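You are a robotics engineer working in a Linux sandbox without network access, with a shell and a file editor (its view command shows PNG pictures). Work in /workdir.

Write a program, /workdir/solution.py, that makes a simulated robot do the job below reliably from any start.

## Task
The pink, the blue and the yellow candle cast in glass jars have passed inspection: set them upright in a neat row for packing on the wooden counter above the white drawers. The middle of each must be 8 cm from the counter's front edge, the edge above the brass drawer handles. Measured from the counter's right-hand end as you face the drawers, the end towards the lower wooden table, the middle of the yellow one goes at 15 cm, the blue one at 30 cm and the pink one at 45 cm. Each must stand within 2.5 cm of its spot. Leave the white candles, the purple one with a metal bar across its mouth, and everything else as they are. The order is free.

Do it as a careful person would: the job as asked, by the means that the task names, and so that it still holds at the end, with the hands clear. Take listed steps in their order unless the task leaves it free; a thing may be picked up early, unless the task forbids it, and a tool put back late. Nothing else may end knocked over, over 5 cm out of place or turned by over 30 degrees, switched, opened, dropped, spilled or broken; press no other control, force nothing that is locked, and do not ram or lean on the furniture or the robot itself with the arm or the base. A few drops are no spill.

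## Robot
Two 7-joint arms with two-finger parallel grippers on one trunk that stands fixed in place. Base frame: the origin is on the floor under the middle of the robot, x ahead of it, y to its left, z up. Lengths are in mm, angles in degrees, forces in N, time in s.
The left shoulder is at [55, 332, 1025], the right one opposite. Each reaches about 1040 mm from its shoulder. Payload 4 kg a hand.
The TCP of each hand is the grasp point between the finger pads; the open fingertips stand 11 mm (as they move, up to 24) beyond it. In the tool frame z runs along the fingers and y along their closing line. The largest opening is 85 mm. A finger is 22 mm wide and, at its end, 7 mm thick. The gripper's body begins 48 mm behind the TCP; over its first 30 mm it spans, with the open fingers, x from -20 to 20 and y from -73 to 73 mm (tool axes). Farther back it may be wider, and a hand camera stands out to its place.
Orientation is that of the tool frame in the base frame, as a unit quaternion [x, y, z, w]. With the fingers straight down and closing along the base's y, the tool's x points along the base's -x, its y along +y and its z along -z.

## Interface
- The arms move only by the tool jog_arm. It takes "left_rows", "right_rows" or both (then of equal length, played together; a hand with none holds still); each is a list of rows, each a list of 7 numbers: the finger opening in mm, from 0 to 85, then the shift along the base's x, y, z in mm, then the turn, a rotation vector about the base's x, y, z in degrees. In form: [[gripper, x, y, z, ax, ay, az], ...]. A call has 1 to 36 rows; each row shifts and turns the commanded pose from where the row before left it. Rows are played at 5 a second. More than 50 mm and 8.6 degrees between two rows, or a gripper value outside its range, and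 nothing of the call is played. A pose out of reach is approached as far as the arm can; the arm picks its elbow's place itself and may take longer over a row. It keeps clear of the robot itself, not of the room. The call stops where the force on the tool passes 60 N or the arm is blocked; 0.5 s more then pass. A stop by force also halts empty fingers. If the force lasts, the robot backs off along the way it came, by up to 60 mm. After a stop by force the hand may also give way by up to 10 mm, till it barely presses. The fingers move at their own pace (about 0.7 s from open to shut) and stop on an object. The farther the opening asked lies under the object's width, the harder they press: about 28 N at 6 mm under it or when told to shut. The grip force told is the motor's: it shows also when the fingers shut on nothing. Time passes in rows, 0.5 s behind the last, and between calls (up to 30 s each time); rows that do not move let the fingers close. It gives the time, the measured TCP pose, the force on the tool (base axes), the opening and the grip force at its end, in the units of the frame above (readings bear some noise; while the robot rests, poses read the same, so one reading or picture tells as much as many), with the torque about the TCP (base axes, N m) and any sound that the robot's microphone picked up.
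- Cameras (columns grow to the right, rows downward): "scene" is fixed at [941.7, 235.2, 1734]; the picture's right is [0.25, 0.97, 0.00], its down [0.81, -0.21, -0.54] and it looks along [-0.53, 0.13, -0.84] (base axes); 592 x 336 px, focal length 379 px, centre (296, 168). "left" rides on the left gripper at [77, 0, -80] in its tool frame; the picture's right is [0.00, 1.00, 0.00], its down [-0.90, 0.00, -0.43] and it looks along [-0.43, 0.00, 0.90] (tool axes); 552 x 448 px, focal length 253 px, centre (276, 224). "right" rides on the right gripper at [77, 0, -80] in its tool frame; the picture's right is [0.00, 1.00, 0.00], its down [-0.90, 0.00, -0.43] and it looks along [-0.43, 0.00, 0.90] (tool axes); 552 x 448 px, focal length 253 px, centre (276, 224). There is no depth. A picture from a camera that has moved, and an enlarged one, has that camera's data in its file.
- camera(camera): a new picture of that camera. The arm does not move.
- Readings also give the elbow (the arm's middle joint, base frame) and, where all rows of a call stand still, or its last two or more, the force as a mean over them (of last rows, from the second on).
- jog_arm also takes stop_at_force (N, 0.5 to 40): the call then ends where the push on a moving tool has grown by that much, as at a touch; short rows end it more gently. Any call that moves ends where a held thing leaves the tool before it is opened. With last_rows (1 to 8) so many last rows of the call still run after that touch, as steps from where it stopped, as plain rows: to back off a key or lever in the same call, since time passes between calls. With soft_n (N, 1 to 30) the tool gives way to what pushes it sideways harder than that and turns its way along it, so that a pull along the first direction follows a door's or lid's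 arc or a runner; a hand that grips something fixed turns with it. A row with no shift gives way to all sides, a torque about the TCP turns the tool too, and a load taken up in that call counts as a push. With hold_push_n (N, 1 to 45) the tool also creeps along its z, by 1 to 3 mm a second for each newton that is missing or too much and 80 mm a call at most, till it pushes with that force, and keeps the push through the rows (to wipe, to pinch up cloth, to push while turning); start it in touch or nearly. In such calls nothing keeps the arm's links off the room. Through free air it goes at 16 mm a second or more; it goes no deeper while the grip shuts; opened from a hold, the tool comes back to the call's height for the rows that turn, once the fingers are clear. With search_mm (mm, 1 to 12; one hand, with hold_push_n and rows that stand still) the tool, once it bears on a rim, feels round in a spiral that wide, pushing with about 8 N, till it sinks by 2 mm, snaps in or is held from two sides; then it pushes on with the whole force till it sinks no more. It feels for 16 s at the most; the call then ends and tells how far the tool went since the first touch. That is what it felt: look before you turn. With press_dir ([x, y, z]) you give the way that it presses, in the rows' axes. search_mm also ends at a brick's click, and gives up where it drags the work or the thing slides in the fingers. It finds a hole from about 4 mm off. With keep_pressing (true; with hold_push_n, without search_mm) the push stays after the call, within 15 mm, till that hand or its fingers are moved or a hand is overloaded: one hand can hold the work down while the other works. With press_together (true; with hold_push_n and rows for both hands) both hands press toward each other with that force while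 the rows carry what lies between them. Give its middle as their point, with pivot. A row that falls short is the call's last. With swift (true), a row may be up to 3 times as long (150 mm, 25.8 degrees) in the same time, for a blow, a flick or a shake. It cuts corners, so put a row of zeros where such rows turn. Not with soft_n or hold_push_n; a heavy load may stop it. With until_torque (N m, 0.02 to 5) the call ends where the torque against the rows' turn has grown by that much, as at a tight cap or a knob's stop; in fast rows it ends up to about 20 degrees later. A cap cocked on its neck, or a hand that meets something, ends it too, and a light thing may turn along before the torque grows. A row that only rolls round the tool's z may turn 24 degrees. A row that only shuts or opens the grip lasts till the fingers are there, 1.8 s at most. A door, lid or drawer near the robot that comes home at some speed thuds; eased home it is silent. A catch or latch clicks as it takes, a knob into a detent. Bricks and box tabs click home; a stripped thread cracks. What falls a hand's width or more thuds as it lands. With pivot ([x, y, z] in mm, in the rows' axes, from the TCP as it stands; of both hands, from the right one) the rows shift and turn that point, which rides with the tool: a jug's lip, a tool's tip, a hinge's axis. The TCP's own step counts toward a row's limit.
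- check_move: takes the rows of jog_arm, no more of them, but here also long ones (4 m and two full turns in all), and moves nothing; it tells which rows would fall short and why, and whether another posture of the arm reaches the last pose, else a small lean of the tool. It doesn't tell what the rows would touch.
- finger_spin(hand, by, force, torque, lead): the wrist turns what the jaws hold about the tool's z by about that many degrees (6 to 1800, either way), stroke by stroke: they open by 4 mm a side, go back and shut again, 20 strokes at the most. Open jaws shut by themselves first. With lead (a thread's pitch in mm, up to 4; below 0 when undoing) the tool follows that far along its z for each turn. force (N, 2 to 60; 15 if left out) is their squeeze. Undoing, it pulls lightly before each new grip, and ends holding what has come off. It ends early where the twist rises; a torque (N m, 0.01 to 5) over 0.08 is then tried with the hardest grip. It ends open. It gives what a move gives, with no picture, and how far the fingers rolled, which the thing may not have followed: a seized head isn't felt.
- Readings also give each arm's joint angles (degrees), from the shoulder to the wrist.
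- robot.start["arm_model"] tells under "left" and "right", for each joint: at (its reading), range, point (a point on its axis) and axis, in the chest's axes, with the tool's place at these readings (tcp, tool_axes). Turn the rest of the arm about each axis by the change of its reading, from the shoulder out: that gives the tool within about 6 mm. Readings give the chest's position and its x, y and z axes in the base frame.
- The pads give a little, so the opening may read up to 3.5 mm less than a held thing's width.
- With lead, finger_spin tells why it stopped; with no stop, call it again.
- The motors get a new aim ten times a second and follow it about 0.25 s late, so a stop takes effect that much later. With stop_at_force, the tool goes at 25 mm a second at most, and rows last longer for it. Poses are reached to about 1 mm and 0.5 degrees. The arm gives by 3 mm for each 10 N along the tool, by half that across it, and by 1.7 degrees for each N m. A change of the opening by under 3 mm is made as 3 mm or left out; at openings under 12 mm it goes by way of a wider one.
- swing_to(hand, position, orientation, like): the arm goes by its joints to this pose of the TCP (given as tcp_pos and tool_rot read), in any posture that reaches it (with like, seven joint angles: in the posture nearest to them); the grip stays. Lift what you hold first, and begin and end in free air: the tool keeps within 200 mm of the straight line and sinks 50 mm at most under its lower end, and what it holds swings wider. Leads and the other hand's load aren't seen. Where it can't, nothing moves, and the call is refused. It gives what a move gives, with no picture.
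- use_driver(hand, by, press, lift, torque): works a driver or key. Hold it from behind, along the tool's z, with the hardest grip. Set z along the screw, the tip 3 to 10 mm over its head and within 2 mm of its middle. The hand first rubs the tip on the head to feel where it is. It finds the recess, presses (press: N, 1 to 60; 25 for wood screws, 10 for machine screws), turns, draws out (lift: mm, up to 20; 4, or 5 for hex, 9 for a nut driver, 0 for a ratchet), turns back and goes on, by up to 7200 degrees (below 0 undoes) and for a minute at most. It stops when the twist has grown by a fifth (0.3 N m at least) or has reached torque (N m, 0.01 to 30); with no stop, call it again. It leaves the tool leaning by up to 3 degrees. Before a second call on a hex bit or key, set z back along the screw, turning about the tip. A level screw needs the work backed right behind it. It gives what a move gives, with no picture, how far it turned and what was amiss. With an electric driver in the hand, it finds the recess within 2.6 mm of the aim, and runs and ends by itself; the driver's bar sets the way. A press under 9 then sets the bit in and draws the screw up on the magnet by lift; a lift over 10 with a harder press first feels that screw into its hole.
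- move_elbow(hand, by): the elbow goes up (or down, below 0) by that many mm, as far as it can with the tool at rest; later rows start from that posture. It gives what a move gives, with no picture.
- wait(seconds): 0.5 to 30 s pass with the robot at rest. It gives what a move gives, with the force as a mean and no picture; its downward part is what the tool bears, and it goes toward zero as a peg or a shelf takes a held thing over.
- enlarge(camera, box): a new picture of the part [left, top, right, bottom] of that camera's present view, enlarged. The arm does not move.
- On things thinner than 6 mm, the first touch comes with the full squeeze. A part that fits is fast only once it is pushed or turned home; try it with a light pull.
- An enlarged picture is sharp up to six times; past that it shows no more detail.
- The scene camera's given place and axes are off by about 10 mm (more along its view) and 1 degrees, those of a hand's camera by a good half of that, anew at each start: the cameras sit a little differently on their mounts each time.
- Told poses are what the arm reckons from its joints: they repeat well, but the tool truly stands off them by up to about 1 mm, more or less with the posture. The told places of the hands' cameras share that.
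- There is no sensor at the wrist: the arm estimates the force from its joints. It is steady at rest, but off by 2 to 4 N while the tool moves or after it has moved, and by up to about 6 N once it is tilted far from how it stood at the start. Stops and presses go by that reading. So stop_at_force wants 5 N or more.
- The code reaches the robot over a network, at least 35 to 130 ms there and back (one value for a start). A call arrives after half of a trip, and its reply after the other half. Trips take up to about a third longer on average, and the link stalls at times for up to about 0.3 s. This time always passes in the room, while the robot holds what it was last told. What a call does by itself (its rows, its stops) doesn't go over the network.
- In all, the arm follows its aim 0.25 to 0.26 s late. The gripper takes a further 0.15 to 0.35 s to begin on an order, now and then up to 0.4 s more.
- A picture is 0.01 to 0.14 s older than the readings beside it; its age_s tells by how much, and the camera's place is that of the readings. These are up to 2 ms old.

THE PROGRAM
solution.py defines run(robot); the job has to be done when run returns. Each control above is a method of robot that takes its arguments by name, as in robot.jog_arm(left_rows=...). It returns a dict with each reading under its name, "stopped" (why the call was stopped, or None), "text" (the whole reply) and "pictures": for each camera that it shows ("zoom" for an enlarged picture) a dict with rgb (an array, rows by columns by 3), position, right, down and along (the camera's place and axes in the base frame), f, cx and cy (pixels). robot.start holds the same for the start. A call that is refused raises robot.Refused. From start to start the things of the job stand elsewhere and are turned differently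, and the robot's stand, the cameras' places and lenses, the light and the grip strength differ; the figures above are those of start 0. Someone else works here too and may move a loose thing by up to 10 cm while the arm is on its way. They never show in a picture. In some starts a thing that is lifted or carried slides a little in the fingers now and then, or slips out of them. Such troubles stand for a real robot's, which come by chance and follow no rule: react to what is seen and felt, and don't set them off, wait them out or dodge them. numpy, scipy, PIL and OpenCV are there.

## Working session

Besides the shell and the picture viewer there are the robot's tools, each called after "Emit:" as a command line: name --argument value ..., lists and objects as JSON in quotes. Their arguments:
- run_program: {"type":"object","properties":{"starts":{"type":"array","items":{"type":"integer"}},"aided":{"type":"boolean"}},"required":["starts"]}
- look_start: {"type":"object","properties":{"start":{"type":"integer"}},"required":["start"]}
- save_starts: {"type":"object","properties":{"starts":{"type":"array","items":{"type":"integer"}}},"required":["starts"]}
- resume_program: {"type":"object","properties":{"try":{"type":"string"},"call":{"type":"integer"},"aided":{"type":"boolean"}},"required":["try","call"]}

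Start 0 reads:
t: 0.0
left_tcp_pos: [300.8, 452.8, 1124.9]
left_tool_rot: [-0.001, 1.0, -0.001, -0.001]
left_ft_force: [0.0, 0.0, 0.0]
left_ft_torque: [0.0, 0.0, 0.0]
left_gripper_width: 85.1
left_grip_force: 0.0
left_joint angles: [-73.1, -6.7, -38.9, 96.5, -4.3, 88.8, -145.6]
left_elbow: [38.0, 281.3, 1441.9]
right_tcp_pos: [370.8, 61.5, 1110.1]
right_tool_rot: [-0.001, 1.0, 0.0, 0.001]
right_ft_force: [0.0, 0.0, 0.0]
right_ft_torque: [0.0, 0.0, 0.0]
right_gripper_width: 85.1
right_grip_force: 0.1
right_joint angles: [49.9, 26.3, -2.7, 60.6, 1.2, 93.1, 127.8]
right_elbow: [184.0, -191.0, 1401.9]
chest position: [0.0, -0.0, 1024.8]
chest axes: [[1.0, 0.0002, 0.0], [-0.0002, 1.0, 0.0], [0.0, 0.0, 1.0]]
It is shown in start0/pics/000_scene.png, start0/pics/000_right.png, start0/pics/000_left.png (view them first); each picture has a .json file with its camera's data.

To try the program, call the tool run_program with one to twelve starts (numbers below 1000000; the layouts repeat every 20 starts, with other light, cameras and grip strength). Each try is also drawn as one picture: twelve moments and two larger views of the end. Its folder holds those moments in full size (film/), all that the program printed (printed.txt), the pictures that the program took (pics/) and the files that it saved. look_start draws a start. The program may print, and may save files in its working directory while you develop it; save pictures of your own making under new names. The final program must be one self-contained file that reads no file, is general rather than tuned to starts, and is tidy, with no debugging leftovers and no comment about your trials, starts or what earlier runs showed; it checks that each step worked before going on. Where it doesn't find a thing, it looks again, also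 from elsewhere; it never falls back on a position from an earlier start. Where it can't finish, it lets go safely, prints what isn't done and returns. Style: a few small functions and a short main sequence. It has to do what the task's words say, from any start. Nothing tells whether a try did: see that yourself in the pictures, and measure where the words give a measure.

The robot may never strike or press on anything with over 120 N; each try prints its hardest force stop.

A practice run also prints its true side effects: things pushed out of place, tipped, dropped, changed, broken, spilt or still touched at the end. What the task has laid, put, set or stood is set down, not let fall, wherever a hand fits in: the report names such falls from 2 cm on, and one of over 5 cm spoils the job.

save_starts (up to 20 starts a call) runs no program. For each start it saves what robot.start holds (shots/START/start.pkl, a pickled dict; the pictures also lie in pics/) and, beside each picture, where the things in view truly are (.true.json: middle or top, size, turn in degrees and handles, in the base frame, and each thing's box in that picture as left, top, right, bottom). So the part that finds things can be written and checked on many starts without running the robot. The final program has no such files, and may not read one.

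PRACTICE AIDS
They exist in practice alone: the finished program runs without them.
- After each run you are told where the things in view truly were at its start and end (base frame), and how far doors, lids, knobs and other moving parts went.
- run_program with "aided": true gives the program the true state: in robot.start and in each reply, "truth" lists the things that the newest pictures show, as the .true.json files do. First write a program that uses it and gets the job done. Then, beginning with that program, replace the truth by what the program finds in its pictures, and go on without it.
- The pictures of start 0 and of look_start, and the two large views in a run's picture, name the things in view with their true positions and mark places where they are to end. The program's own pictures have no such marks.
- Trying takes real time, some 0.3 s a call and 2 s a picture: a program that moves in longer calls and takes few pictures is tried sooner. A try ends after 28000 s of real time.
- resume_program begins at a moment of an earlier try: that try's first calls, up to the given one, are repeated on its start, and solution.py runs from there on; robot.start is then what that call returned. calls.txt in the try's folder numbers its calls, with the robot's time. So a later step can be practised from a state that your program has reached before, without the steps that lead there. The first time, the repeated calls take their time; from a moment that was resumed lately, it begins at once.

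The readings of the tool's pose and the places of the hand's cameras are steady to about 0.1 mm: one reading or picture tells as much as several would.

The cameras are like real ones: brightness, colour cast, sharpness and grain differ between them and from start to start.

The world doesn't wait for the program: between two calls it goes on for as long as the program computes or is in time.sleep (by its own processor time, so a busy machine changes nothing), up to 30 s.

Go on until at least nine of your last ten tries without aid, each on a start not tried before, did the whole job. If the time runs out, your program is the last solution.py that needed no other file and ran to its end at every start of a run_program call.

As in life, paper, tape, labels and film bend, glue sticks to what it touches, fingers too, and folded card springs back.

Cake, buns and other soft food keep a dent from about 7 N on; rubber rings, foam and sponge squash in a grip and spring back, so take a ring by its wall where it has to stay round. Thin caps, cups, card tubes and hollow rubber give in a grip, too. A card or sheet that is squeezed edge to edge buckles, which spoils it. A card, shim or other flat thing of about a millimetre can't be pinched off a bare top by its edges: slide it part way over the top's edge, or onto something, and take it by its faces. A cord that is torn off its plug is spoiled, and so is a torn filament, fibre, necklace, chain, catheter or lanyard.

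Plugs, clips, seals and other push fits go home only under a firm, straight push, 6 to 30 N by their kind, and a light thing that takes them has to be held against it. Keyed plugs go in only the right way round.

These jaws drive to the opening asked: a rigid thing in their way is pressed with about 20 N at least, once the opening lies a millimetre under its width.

```bash
cd /workdir; ls -laR . | head -50; cat start0/pics/*.json; nproc; python3 -V
```

```text
.:
total 16
drwxr-xr-x  4 agent agent 4096 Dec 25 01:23 .
drwxr-xr-x 22 root  root  4096 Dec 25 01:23 ..
drwxr-xr-x  2 agent agent 4096 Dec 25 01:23 pics
drwxr-xr-x  3 agent agent 4096 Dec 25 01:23 start0

./pics:
total 8
drwxr-xr-x 2 agent agent 4096 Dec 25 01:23 .
drwxr-xr-x 4 agent agent 4096 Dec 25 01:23 ..

./start0:
total 12
drwxr-xr-x 3 agent agent 4096 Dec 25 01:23 .
drwxr-xr-x 4 agent agent 4096 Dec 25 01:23 ..
drwxr-xr-x 2 agent agent 4096 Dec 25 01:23 pics

./start0/pics:
total 988
drwxr-xr-x 2 agent agent   4096 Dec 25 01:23 .
drwxr-xr-x 3 agent agent   4096 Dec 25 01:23 ..
-rw-r--r-- 1 agent agent    193 Jan  1  1970 000_left.json
-rw-r--r-- 1 agent agent 371304 Jan  1  1970 000_left.png
-rw-r--r-- 1 agent agent    192 Jan  1  1970 000_right.json
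-rw-r--r-- 1 agent agent 323333 Jan  1  1970 000_right.png
-rw-r--r-- 1 agent agent    195 Jan  1  1970 000_scene.json
-rw-r--r-- 1 agent agent 290877 Jan  1  1970 000_scene.png
{"position": [223.6, 453.4, 1205.1], "right": [-0.0027, 1.0, -0.0018], "down": [0.903, 0.0031, 0.4296], "along": [0.4296, -0.0005, -0.9031], "f": 253.0, "cx": 276.0, "cy": 224.0, "age_s": 0.04}{"position": [293.2, 60.4, 1189.8], "right": [-0.0021, 1.0, 0.0009], "down": [0.9022, 0.0015, 0.4312], "along": [0.4312, 0.0017, -0.9022], "f": 253.0, "cx": 276.0, "cy": 224.0, "age_s": 0.019}{"position": [941.7, 235.2, 1734.0], "right": [0.2476, 0.9689, 0.0], "down": [0.8127, -0.2077, -0.5444], "along": [-0.5274, 0.1348, -0.8388], "f": 379.3, "cx": 296.0, "cy": 168.0, "age_s": 0.111}2
Python 3.13.15
```

View /workdir/start0/pics/000_scene.png

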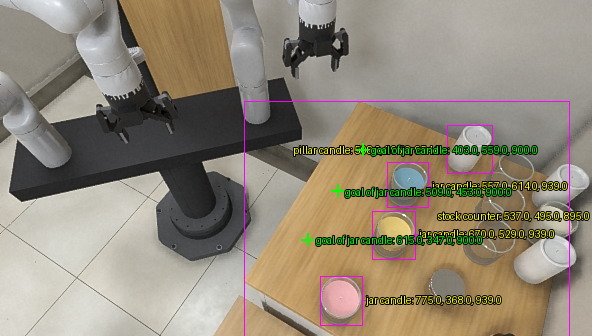

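View /workdir/start0/pics/000_right.png

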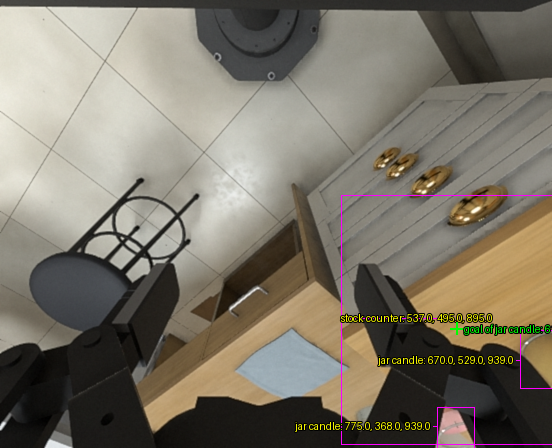

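View /workdir/start0/pics/000_left.png

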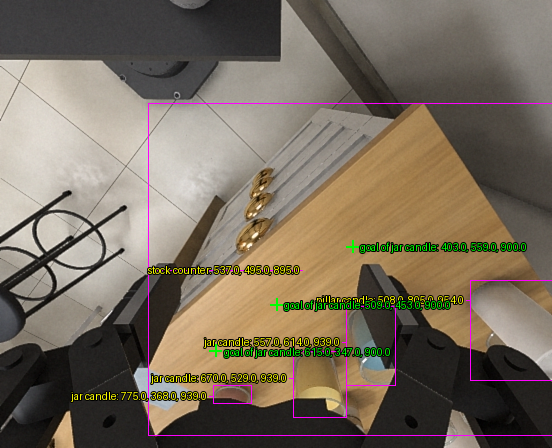

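Emit:
save_starts --starts '[0,1,2,3,4,5,6,7,8,9,10,11,12,13,14,15,16,17,18,19]'

```text
shots/0: start.pkl, pics/000_scene.true.json, pics/000_right.true.json, pics/000_left.true.json
shots/1: start.pkl, pics/000_scene.true.json, pics/000_right.true.json, pics/000_left.true.json
shots/2: start.pkl, pics/000_scene.true.json, pics/000_right.true.json, pics/000_left.true.json
shots/3: start.pkl, pics/000_scene.true.json, pics/000_right.true.json, pics/000_left.true.json
shots/4: start.pkl, pics/000_scene.true.json, pics/000_right.true.json, pics/000_left.true.json
shots/5: start.pkl, pics/000_scene.true.json, pics/000_right.true.json, pics/000_left.true.json
shots/6: start.pkl, pics/000_scene.true.json, pics/000_right.true.json, pics/000_left.true.json
shots/7: start.pkl, pics/000_scene.true.json, pics/000_right.true.json, pics/000_left.true.json
shots/8: start.pkl, pics/000_scene.true.json, pics/000_right.true.json, pics/000_left.true.json
shots/9: start.pkl, pics/000_scene.true.json, pics/000_right.true.json, pics/000_left.true.json
shots/10: start.pkl, pics/000_scene.true.json, pics/000_right.true.json, pics/000_left.true.json
shots/11: start.pkl, pics/000_scene.true.json, pics/000_right.true.json, pics/000_left.true.json
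shots/12: start.pkl, pics/000_scene.true.json, pics/000_right.true.json, pics/000_left.true.json
shots/13: start.pkl, pics/000_scene.true.json, pics/000_right.true.json, pics/000_left.true.json
shots/14: start.pkl, pics/000_scene.true.json, pics/000_right.true.json, pics/000_left.true.json
shots/15: start.pkl, pics/000_scene.true.json, pics/000_right.true.json, pics/000_left.true.json
shots/16: start.pkl, pics/000_scene.true.json, pics/000_right.true.json, pics/000_left.true.json
shots/17: start.pkl, pics/000_scene.true.json, pics/000_right.true.json, pics/000_left.true.json
shots/18: start.pkl, pics/000_scene.true.json, pics/000_right.true.json, pics/000_left.true.json
shots/19: start.pkl, pics/000_scene.true.json, pics/000_right.true.json, pics/000_left.true.json
```

```bash
cd /workdir; ls shots/0 shots/0/pics; cat shots/0/pics/*.true.json; python3 -c "
import pickle
d=pickle.load(open('shots/0/start.pkl','rb'))
for k,v in d.items():
    if k=='pictures':
        for c,p in v.items(): print(c,{a:(b.shape if a=='rgb' else b) for a,b in p.items()})
    else: print(k,repr(v))
"
```

```text
shots/0:
pics
start.pkl

shots/0/pics:
000_left.json
000_left.png
000_left.true.json
000_right.json
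000_right.png
000_right.true.json
000_scene.json
000_scene.png
000_scene.true.json
{"time_s": 0.0, "things": [{"name": "jar candle", "centre": [670.0, 529.0, 939.0], "size": [80.0, 78.0, 88.0], "yaw": -135.0, "tilt": 0, "foot_top_z": [895.0, 983.0], "box": [293, 351, 346, 417]}, {"name": "stock counter", "top": [537.0, 495.0, 895.0], "size": [220.0, 560.0], "yaw": -135.0, "box": [148, 103, 552, 435]}, {"name": "jar candle", "centre": [557.0, 614.0, 939.0], "size": [80.0, 78.0, 88.0], "yaw": -135.0, "tilt": 0, "foot_top_z": [895.0, 983.0], "box": [346, 306, 395, 385]}, {"name": "jar candle", "centre": [775.0, 368.0, 939.0], "size": [80.0, 78.0, 88.0], "yaw": 98.0, "tilt": 0, "foot_top_z": [895.0, 983.0], "box": [213, 385, 251, 403]}, {"name": "pillar candle", "centre": [508.0, 805.0, 954.0], "size": [68.0, 68.0, 119.0], "yaw": -135.0, "tilt": 0, "foot_top_z": [895.0, 1014.0], "box": [470, 280, 552, 380]}]}{"time_s": 0.0, "things": [{"name": "jar candle", "centre": [670.0, 529.0, 939.0], "size": [80.0, 78.0, 88.0], "yaw": -135.0, "tilt": 0, "foot_top_z": [895.0, 983.0], "box": [520, 330, 552, 388]}, {"name": "stock counter", "top": [537.0, 495.0, 895.0], "size": [220.0, 560.0], "yaw": -135.0, "box": [341, 195, 552, 444]}, {"name": "jar candle", "centre": [557.0, 614.0, 939.0], "size": [80.0, 78.0, 88.0], "yaw": -135.0, "tilt": 0, "foot_top_z": [895.0, 983.0]}, {"name": "jar candle", "centre": [775.0, 368.0, 939.0], "size": [80.0, 78.0, 88.0], "yaw": 98.0, "tilt": 0, "foot_top_z": [895.0, 983.0], "box": [437, 407, 474, 448]}, {"name": "pillar candle", "centre": [508.0, 805.0, 954.0], "size": [68.0, 68.0, 119.0], "yaw": -135.0, "tilt": 0, "foot_top_z": [895.0, 1014.0]}]}{"time_s": 0.0, "things": [{"name": "jar candle", "centre": [670.0, 529.0, 939.0], "size": [80.0, 78.0, 88.0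], "yaw": -135.0, "tilt": 0, "foot_top_z": [895.0, 983.0], "box": [372, 211, 415, 259]}, {"name": "stock counter", "top": [537.0, 495.0, 895.0], "size": [220.0, 560.0], "yaw": -135.0, "box": [244, 101, 569, 336]}, {"name": "jar candle", "centre": [557.0, 614.0, 939.0], "size": [80.0, 78.0, 88.0], "yaw": -135.0, "tilt": 0, "foot_top_z": [895.0, 983.0], "box": [387, 162, 428, 207]}, {"name": "jar candle", "centre": [775.0, 368.0, 939.0], "size": [80.0, 78.0, 88.0], "yaw": 98.0, "tilt": 0, "foot_top_z": [895.0, 983.0], "box": [320, 276, 362, 325]}, {"name": "pillar candle", "centre": [508.0, 805.0, 954.0], "size": [68.0, 68.0, 119.0], "yaw": -135.0, "tilt": 0, "foot_top_z": [895.0, 1014.0], "box": [447, 125, 492, 173]}]}stopped None
text 't: 0.0\nleft_tcp_pos: [300.8, 452.8, 1124.9]\nleft_tool_rot: [-0.001, 1.0, -0.001, -0.001]\nleft_ft_force: [0.0, 0.0, 0.0]\nleft_ft_torque: [0.0, 0.0, 0.0]\nleft_gripper_width: 85.1\nleft_grip_force: 0.0\nleft_joint angles: [-73.1, -6.7, -38.9, 96.5, -4.3, 88.8, -145.6]\nleft_elbow: [38.0, 281.3, 1441.9]\nright_tcp_pos: [370.8, 61.5, 1110.1]\nright_tool_rot: [-0.001, 1.0, 0.0, 0.001]\nright_ft_force: [0.0, 0.0, 0.0]\nright_ft_torque: [0.0, 0.0, 0.0]\nright_gripper_width: 85.1\nright_grip_force: 0.1\nright_joint angles: [49.9, 26.3, -2.7, 60.6, 1.2, 93.1, 127.8]\nright_elbow: [184.0, -191.0, 1401.9]\nchest position: [0.0, -0.0, 1024.8]\nchest axes: [[1.0, 0.0002, 0.0], [-0.0002, 1.0, 0.0], [0.0, 0.0, 1.0]]'
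t 0.0
left_tcp_pos [300.8, 452.8, 1124.9]
left_tool_rot [-0.001, 1.0, -0.001, -0.001]
left_ft_force [0.0, 0.0, 0.0]
left_ft_torque [0.0, 0.0, 0.0]
left_gripper_width 85.1
left_grip_force 0.0
left_joint angles [-73.1, -6.7, -38.9, 96.5, -4.3, 88.8, -145.6]
left_elbow [38.0, 281.3, 1441.9]
right_tcp_pos [370.8, 61.5, 1110.1]
right_tool_rot [-0.001, 1.0, 0.0, 0.001]
right_ft_force [0.0, 0.0, 0.0]
right_ft_torque [0.0, 0.0, 0.0]
right_gripper_width 85.1
right_grip_force 0.1
right_joint angles [49.9, 26.3, -2.7, 60.6, 1.2, 93.1, 127.8]
right_elbow [184.0, -191.0, 1401.9]
chest position [0.0, -0.0, 1024.8]
chest axes [[1.0, 0.0002, 0.0], [-0.0002, 1.0, 0.0], [0.0, 0.0, 1.0]]
scene {'position': array([ 941.7,  235.2, 1734. ]), 'right': array([0.2476, 0.9689, 0.    ]), 'down': array([ 0.8127, -0.2077, -0.5444]), 'along': array([-0.5274,  0.1348, -0.8388]), 'f': 379.3, 'cx': 296.0, 'cy': 168.0, 'age_s': 0.111, 'rgb': (336, 592, 3)}
right {'position': array([ 293.2,   60.4, 1189.8]), 'right': array([-2.1e-03,  1.0e+00,  9.0e-04]), 'down': array([0.9022, 0.0015, 0.4312]), 'along': array([ 0.4312,  0.0017, -0.9022]), 'f': 253.0, 'cx': 276.0, 'cy': 224.0, 'age_s': 0.019, 'rgb': (448, 552, 3)}
left {'position': array([ 223.6,  453.4, 1205.1]), 'right': array([-0.0027,  1.    , -0.0018]), 'down': array([0.903 , 0.0031, 0.4296]), 'along': array([ 4.296e-01, -5.000e-04, -9.031e-01]), 'f': 253.0, 'cx': 276.0, 'cy': 224.0, 'age_s': 0.04, 'rgb': (448, 552, 3)}
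arm_model {'left': {'at': [-73.1, -6.68, -38.92, 96.53, -4.28, 88.8, -145.64], 'range': [[-175.0, 175.0], [-126.0, 126.0], [-175.0, 175.0], [2.0, 145.0], [-175.0, 175.0], [-117.0, 117.0], [-175.0, 175.0]], 'point': [[60.0, 330.0, -128.4], [54.9, 331.6, 0.0], [41.6, 310.0, 209.0], [38.1, 281.3, 417.4], [213.5, 394.0, 412.2], [300.9, 453.8, 409.7], [300.9, 453.2, 242.3]], 'axis': [[0.0, 0.0, -1.0], [-0.9568, 0.2907, 0.0], [-0.0338, -0.1113, 0.9932], [-0.563, 0.8232, 0.0731], [0.8243, 0.5657, -0.023], [-0.5659, 0.8245, -0.0016], [-0.0009, -0.0025, -1.0]], 'slides': [False, False, False, False, False, False, False], 'tcp': [300.7, 452.8, 100.2], 'tool_axes': [[-1.0, -0.0019, 0.0009], [-0.0019, 1.0, -0.0025], [-0.0009, -0.0025, -1.0]]}, 'right': {'at': [49.94, 26.27, -2.69, 60.62, 1.22, 93.08, 127.8], 'range': [[-175.0, 175.0], [-126.0, 126.0], [-175.0, 175.0], [2.0, 145.0], [-175.0, 175.0], [-117.0, 117.0], [-175.0, 175.0]], 'point': [[60.0, -330.0, -128.4], [64.1, -333.5, 0.0], [128.9, -266.3, 188.7], [183.8, -191.1, 377.4], [306.1, -22.6, 389.0], [370.6, 61.2, 394.7], [370.6, 61.4, 227.3]], 'axis': [[0.0, 0.0, 1.0], [-0.7654, 0.6435, 0.0], [-0.2848, -0.3388, -0.8967], [-0.7916, 0.6107, 0.0207], [-0.6108, -0.7899, -0.0546], [-0.7911, 0.6117, -0.0005], [-0.0009, -0.0003, 1.0]], 'slides': [False, False, False, False, False, False, False], 'tcp': [370.8, 61.4, 85.2], 'tool_axes': [[-1.0, -0.0015, -0.0009], [-0.0015, 1.0, 0.0003], [0.0009, 0.0003, -1.0]]}}
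```

```bash
cd /workdir; mkdir -p dev; python3 -c "
import pickle, numpy as np
from PIL import Image, ImageDraw
for part in range(2):
    W=Image.new('RGB',(592*3,336*4))
    for j,i in enumerate(range(part*10,part*10+10)):
        d=pickle.load(open(f'shots/{i}/start.pkl','rb'))
        im=Image.fromarray(d['pictures']['scene']['rgb'])
        ImageDraw.Draw(im).text((5,5),str(i),fill=(255,0,0))
        W.paste(im,((j%3)*592,(j//3)*336))
    W.save(f'dev/scenes{part}.png')
"
```

```text
(no output)
```

View /workdir/dev/scenes0.png

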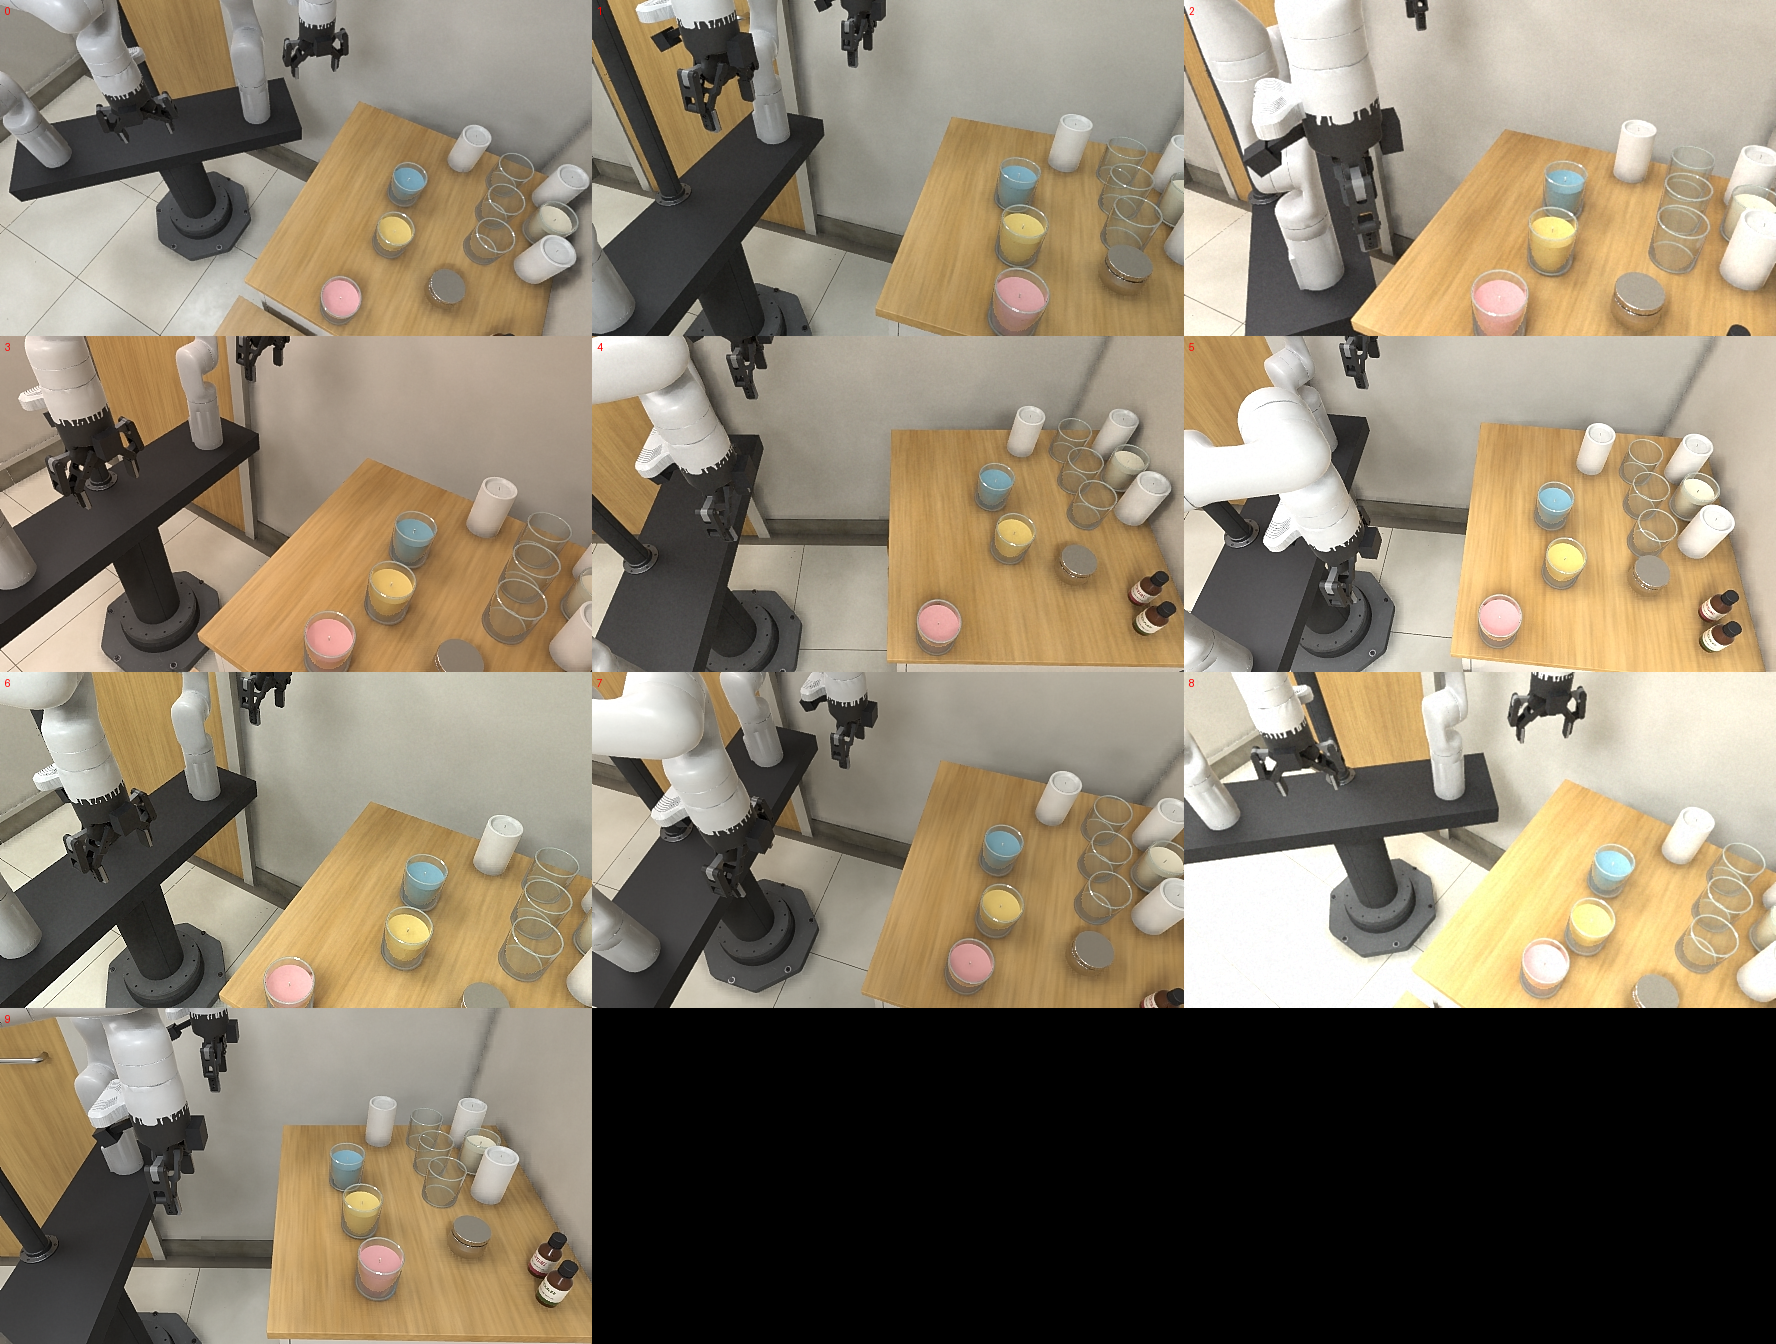

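View /workdir/dev/scenes1.png

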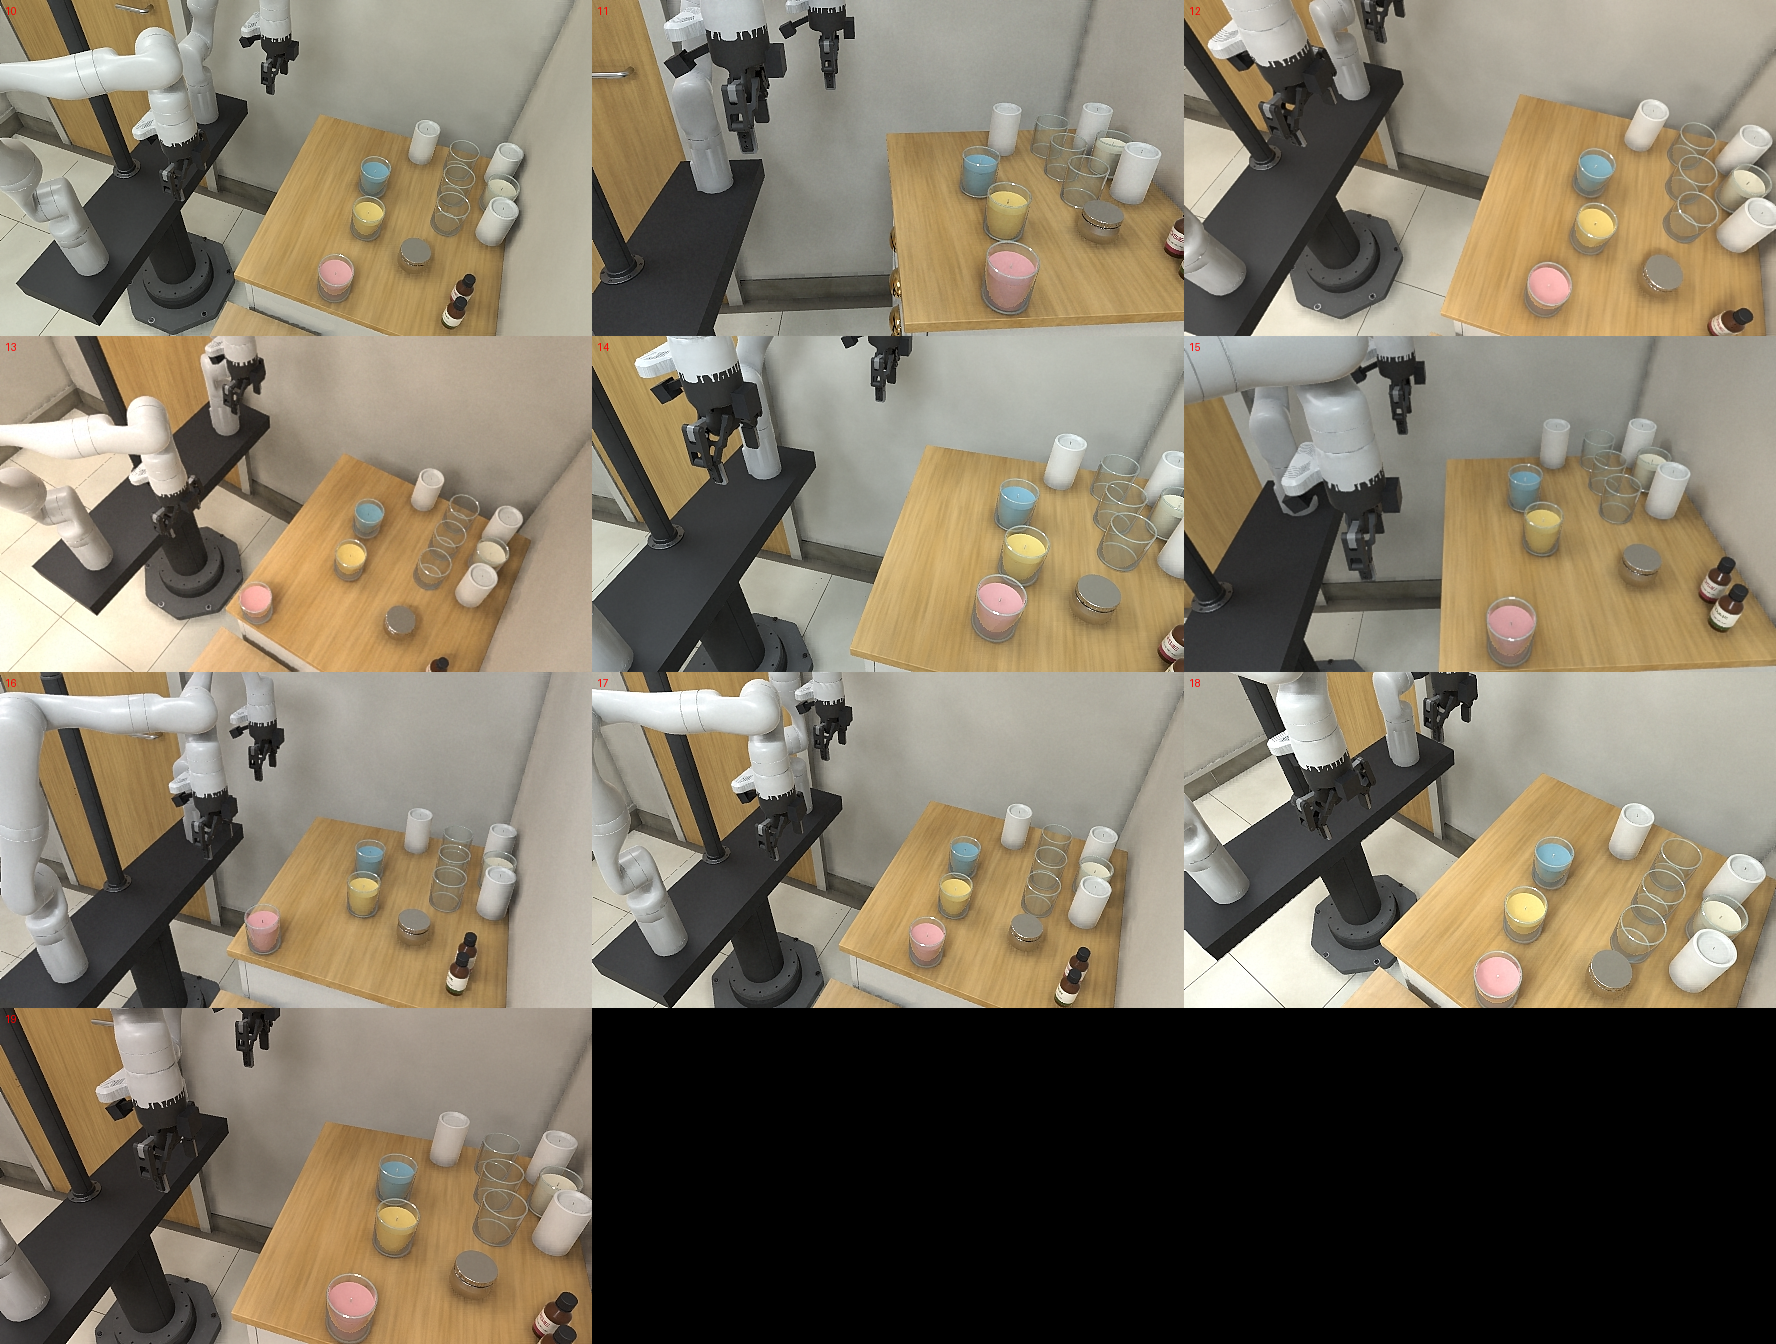

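```bash
cd /workdir; python3 -c "
import pickle, json, numpy as np
for i in range(20):
    d=pickle.load(open(f'shots/{i}/start.pkl','rb'))
    T={}
    for c in ['scene','left','right']:
        for t in json.load(open(f'shots/{i}/pics/000_{c}.true.json'))['things']:
            T[(t['name'],tuple(t.get('centre',t.get('top'))))]=t
    print(i,d['left_tcp_pos'],d['right_tcp_pos'],d['pictures']['scene']['position'],d['pictures']['scene']['f'],d['pictures']['left']['f'],d['chest position'])
    for k,t in T.items(): print('   ',k,t['size'],t['yaw'],t.get('tilt'))
"
```

```text
0 [300.8, 452.8, 1124.9] [370.8, 61.5, 1110.1] [ 941.7  235.2 1734. ] 379.3 253.0 [0.0, -0.0, 1024.8]
    ('jar candle', (670.0, 529.0, 939.0)) [80.0, 78.0, 88.0] -135.0 0
    ('stock counter', (537.0, 495.0, 895.0)) [220.0, 560.0] -135.0 None
    ('jar candle', (557.0, 614.0, 939.0)) [80.0, 78.0, 88.0] -135.0 0
    ('jar candle', (775.0, 368.0, 939.0)) [80.0, 78.0, 88.0] 98.0 0
    ('pillar candle', (508.0, 805.0, 954.0)) [68.0, 68.0, 119.0] -135.0 0
1 [410.0, 208.9, 1121.2] [341.5, -157.6, 1179.0] [ 748.7 -625.3 1537.5] 429.5 253.0 [-0.0, -0.1, 1024.7]
    ('jar candle', (810.0, -48.0, 939.0)) [80.0, 78.0, 88.0] 180.0 0
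    ('stock counter', (730.0, 70.0, 895.0)) [220.0, 560.0] 180.0 None
    ('jar candle', (790.0, 92.0, 939.0)) [80.0, 78.0, 88.0] 180.0 0
    ('jar candle', (817.0, -194.0, 939.0)) [80.0, 78.0, 88.0] -104.0 0
2 [370.2, -66.8, 1167.7] [163.6, -654.5, 1143.4] [  153.6 -1085.9  1499.1] 460.3 253.0 [-0.1, 0.0, 1024.9]
    ('jar candle', (452.0, -593.0, 939.0)) [80.0, 78.0, 88.0] 135.0 0
    ('stock counter', (424.0, -467.0, 895.0)) [220.0, 560.0] 135.0 None
    ('jar candle', (537.0, -480.0, 939.0)) [80.0, 78.0, 88.0] 135.0 0
    ('jar candle', (319.0, -691.0, 939.0)) [80.0, 78.0, 88.0] -45.0 0
    ('candle tin lid', (523.0, -735.0, 943.0)) [71.0, 70.0, 11.0] 135.0 0
    ('candle tin', (523.0, -735.0, 920.0)) [72.0, 72.0, 50.0] 135.0 0
3 [412.0, 204.9, 1155.1] [412.2, -204.2, 1116.2] [ 948.5 -463.9 1583.8] 432.8 253.0 [0.0, 0.0, 1024.7]
    ('jar candle', (843.0, 0.0, 939.0)) [80.0, 78.0, 88.0] -180.0 0
    ('stock counter', (730.0, 70.0, 895.0)) [220.0, 560.0] -180.0 None
    ('jar candle', (823.0, 140.0, 939.0)) [80.0, 78.0, 88.0] -180.0 0
    ('jar candle', (810.0, -149.0, 939.0)) [80.0, 78.0, 88.0] 114.0 0
4 [343.8, 152.1, 1200.8] [354.5, -126.9, 1149.5] [ 615.8 -514.4 1709. ] 413.4 253.0 [0.1, 0.1, 1024.8]
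    ('jar candle', (862.0, -50.0, 939.0)) [80.0, 78.0, 88.0] -180.0 0
    ('stock counter', (730.0, 20.0, 895.0)) [220.0, 560.0] -180.0 None
    ('jar candle', (842.0, 90.0, 939.0)) [80.0, 78.0, 88.0] -180.0 0
    ('jar candle', (694.0, -244.0, 939.0)) [80.0, 78.0, 88.0] -16.0 0
5 [347.2, 144.9, 1202.0] [399.8, -225.7, 1100.6] [ 610.6 -485.8 1714.7] 416.6 253.0 [-0.0, 0.2, 1024.8]
    ('jar candle', (760.0, -101.0, 939.0)) [80.0, 78.0, 88.0] -180.0 0
    ('stock counter', (680.0, 20.0, 895.0)) [220.0, 560.0] -180.0 None
    ('jar candle', (740.0, 39.0, 939.0)) [80.0, 78.0, 88.0] -180.0 0
    ('jar candle', (638.0, -235.0, 939.0)) [80.0, 78.0, 88.0] -90.0 0
6 [400.2, 226.5, 1162.2] [411.5, -205.5, 1100.9] [ 908.9 -482.5 1615.9] 437.9 253.0 [0.1, -0.1, 1024.9]
    ('jar candle', (838.0, 0.0, 939.0)) [80.0, 78.0, 88.0] -180.0 0
    ('stock counter', (730.0, 70.0, 895.0)) [220.0, 560.0] -180.0 None
    ('jar candle', (818.0, 140.0, 939.0)) [80.0, 78.0, 88.0] -180.0 0
    ('jar candle', (717.0, -193.0, 939.0)) [80.0, 78.0, 88.0] 85.0 0
7 [441.3, 130.8, 1073.1] [406.9, -216.0, 1134.3] [ 718.1 -471.3 1705. ] 429.0 253.0 [-0.2, -0.1, 1024.9]
    ('jar candle', (810.0, -77.0, 939.0)) [80.0, 78.0, 88.0] 180.0 0
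    ('stock counter', (730.0, 20.0, 895.0)) [220.0, 560.0] 180.0 None
    ('jar candle', (790.0, 63.0, 939.0)) [80.0, 78.0, 88.0] 180.0 0
    ('jar candle', (777.0, -202.0, 939.0)) [80.0, 78.0, 88.0] -102.0 0
8 [328.5, 506.2, 1132.1] [373.4, 47.3, 1111.7] [ 978.5  260.  1686.9] 424.2 253.0 [0.0, 0.1, 1024.7]
    ('jar candle', (665.0, 523.0, 939.0)) [80.0, 78.0, 88.0] -135.0 0
    ('stock counter', (537.0, 495.0, 895.0)) [220.0, 560.0] -135.0 None
    ('jar candle', (552.0, 608.0, 939.0)) [80.0, 78.0, 88.0] -135.0 0
    ('jar candle', (728.0, 418.0, 939.0)) [80.0, 78.0, 88.0] 87.0 0
    ('pillar candle', (502.0, 799.0, 954.0)) [68.0, 68.0, 119.0] -135.0 0
9 [422.7, 179.4, 1126.2] [423.4, -177.2, 1128.3] [ 610.9 -627.2 1548.9] 404.0 253.0 [-0.0, -0.1, 1024.7]
    ('jar candle', (730.0, -50.0, 939.0)) [80.0, 78.0, 88.0] 180.0 0
    ('stock counter', (680.0, 20.0, 895.0)) [220.0, 560.0] 180.0 None
    ('jar candle', (710.0, 90.0, 939.0)) [80.0, 78.0, 88.0] 180.0 0
    ('jar candle', (747.0, -192.0, 939.0)) [80.0, 78.0, 88.0] 163.0 0
    ('pillar candle', (810.0, 260.0, 954.0)) [68.0, 68.0, 119.0] 180.0 0
10 [436.0, 147.0, 1141.3] [395.5, -235.0, 1135.9] [ 836.6 -741.5 1894.4] 461.6 253.0 [0.1, 0.1, 1024.8]
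    ('jar candle', (758.0, -50.0, 939.0)) [80.0, 78.0, 88.0] -180.0 0
    ('stock counter', (630.0, 20.0, 895.0)) [220.0, 560.0] -180.0 None
    ('jar candle', (738.0, 90.0, 939.0)) [80.0, 78.0, 88.0] -180.0 0
    ('jar candle', (735.0, -238.0, 939.0)) [80.0, 78.0, 88.0] 5.0 0
11 [427.0, 170.9, 1121.9] [340.7, -159.0, 1168.3] [ 502.3 -718.7 1463.3] 433.2 253.0 [0.0, 0.2, 1024.6]
    ('jar candle', (760.0, -84.0, 939.0)) [80.0, 78.0, 88.0] -180.0 0
    ('stock counter', (680.0, 20.0, 895.0)) [220.0, 560.0] -180.0 None
    ('jar candle', (740.0, 56.0, 939.0)) [80.0, 78.0, 88.0] -180.0 0
    ('jar candle', (718.0, -248.0, 939.0)) [80.0, 78.0, 88.0] 90.0 0
    ('pillar candle', (840.0, 226.0, 954.0)) [68.0, 68.0, 119.0] -180.0 0
12 [342.6, 156.2, 1174.4] [349.0, -140.0, 1201.2] [ 727.9 -487.8 1698.7] 407.4 253.0 [-0.2, -0.3, 1024.9]
    ('jar candle', (846.0, -50.0, 939.0)) [80.0, 78.0, 88.0] 180.0 0
    ('stock counter', (730.0, 20.0, 895.0)) [220.0, 560.0] 180.0 None
    ('jar candle', (826.0, 90.0, 939.0)) [80.0, 78.0, 88.0] 180.0 0
    ('jar candle', (783.0, -203.0, 939.0)) [80.0, 78.0, 88.0] -105.0 0
13 [359.4, 109.9, 1191.8] [405.1, -218.3, 1101.3] [ 943.7 -581.8 2021.9] 461.6 253.0 [0.1, 0.0, 1024.7]
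    ('jar candle', (760.0, -24.0, 939.0)) [80.0, 78.0, 88.0] -180.0 0
    ('stock counter', (680.0, 20.0, 895.0)) [220.0, 560.0] -180.0 None
    ('jar candle', (740.0, 116.0, 939.0)) [80.0, 78.0, 88.0] -180.0 0
    ('jar candle', (624.0, -251.0, 939.0)) [80.0, 78.0, 88.0] -115.0 0
14 [466.9, 278.3, 1101.3] [351.8, -133.0, 1171.1] [ 717.8 -553.3 1555.4] 416.0 253.0 [0.0, -0.0, 1024.9]
    ('jar candle', (811.0, 0.0, 939.0)) [80.0, 78.0, 88.0] 180.0 0
    ('stock counter', (680.0, 70.0, 895.0)) [220.0, 560.0] 180.0 None
    ('jar candle', (791.0, 140.0, 939.0)) [80.0, 78.0, 88.0] 180.0 0
    ('jar candle', (776.0, -129.0, 939.0)) [80.0, 78.0, 88.0] -147.0 0
15 [426.1, 173.4, 1108.8] [413.7, -200.5, 1098.5] [ 559.2 -648.7 1556.2] 413.0 253.0 [-0.1, 0.0, 1024.9]
    ('jar candle', (710.0, -8.0, 939.0)) [80.0, 78.0, 88.0] -180.0 0
    ('stock counter', (630.0, 20.0, 895.0)) [220.0, 560.0] -180.0 None
    ('jar candle', (690.0, 132.0, 939.0)) [80.0, 78.0, 88.0] -180.0 0
    ('jar candle', (620.0, -249.0, 939.0)) [80.0, 78.0, 88.0] -178.0 0
    ('pillar candle', (790.0, 302.0, 954.0)) [68.0, 68.0, 119.0] -180.0 0
16 [420.9, 185.5, 1141.5] [441.9, -125.8, 1104.7] [ 944.5 -841.1 1699. ] 461.6 253.0 [-0.1, 0.2, 1024.9]
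    ('jar candle', (757.0, 0.0, 939.0)) [80.0, 78.0, 88.0] 180.0 0
    ('stock counter', (630.0, 70.0, 895.0)) [220.0, 560.0] 180.0 None
    ('jar candle', (737.0, 140.0, 939.0)) [80.0, 78.0, 88.0] 180.0 0
    ('jar candle', (576.0, -193.0, 939.0)) [80.0, 78.0, 88.0] -113.0 0
17 [348.4, 141.9, 1165.4] [416.9, -194.8, 1131.1] [ 928.  -793.6 1793.7] 461.6 253.0 [-0.1, -0.0, 1024.8]
    ('jar candle', (760.0, -26.0, 939.0)) [80.0, 78.0, 88.0] -180.0 0
    ('stock counter', (680.0, 70.0, 895.0)) [220.0, 560.0] -180.0 None
    ('jar candle', (740.0, 114.0, 939.0)) [80.0, 78.0, 88.0] -180.0 0
    ('jar candle', (746.0, -183.0, 939.0)) [80.0, 78.0, 88.0] 113.0 0
18 [434.7, 150.0, 1122.0] [433.0, -155.1, 1099.4] [ 920.2 -421.  1640.2] 409.5 253.0 [0.0, -0.2, 1024.9]
    ('jar candle', (760.0, -49.0, 939.0)) [80.0, 78.0, 88.0] 180.0 0
    ('stock counter', (680.0, 70.0, 895.0)) [220.0, 560.0] 180.0 None
    ('jar candle', (740.0, 91.0, 939.0)) [80.0, 78.0, 88.0] 180.0 0
    ('jar candle', (793.0, -187.0, 939.0)) [80.0, 78.0, 88.0] 122.0 0
19 [419.7, 187.9, 1140.7] [424.4, -177.7, 1101.7] [ 796.1 -621.9 1558.8] 419.8 253.0 [0.2, -0.1, 1024.9]
    ('jar candle', (791.0, -50.0, 939.0)) [80.0, 78.0, 88.0] -180.0 0
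    ('stock counter', (680.0, 20.0, 895.0)) [220.0, 560.0] -180.0 None
    ('jar candle', (771.0, 90.0, 939.0)) [80.0, 78.0, 88.0] -180.0 0
    ('jar candle', (748.0, -247.0, 939.0)) [80.0, 78.0, 88.0] -140.0 0
```

```bash
cd /workdir; python3 -c "
import pickle, numpy as np, cv2
from PIL import Image, ImageDraw
W=Image.new('RGB',(552*3,448*2))
for j,(i,c) in enumerate([(2,'left'),(2,'right'),(7,'left'),(8,'left'),(16,'right')]):
    d=pickle.load(open(f'shots/{i}/start.pkl','rb'))
    im=Image.fromarray(d['pictures'][c]['rgb'])
    ImageDraw.Draw(im).text((5,5),str(i)+c,fill=(255,0,0))
    W.paste(im,((j%3)*552,(j//3)*448))
d=pickle.load(open(f'shots/11/start.pkl','rb'))
im=Image.fromarray(d['pictures']['scene']['rgb']).crop((330,170,514,320)).resize((552,448),Image.BICUBIC)
W.paste(im,(1104,448))
W.save(f'dev/m.png')
"
```

```text
(no output)
```

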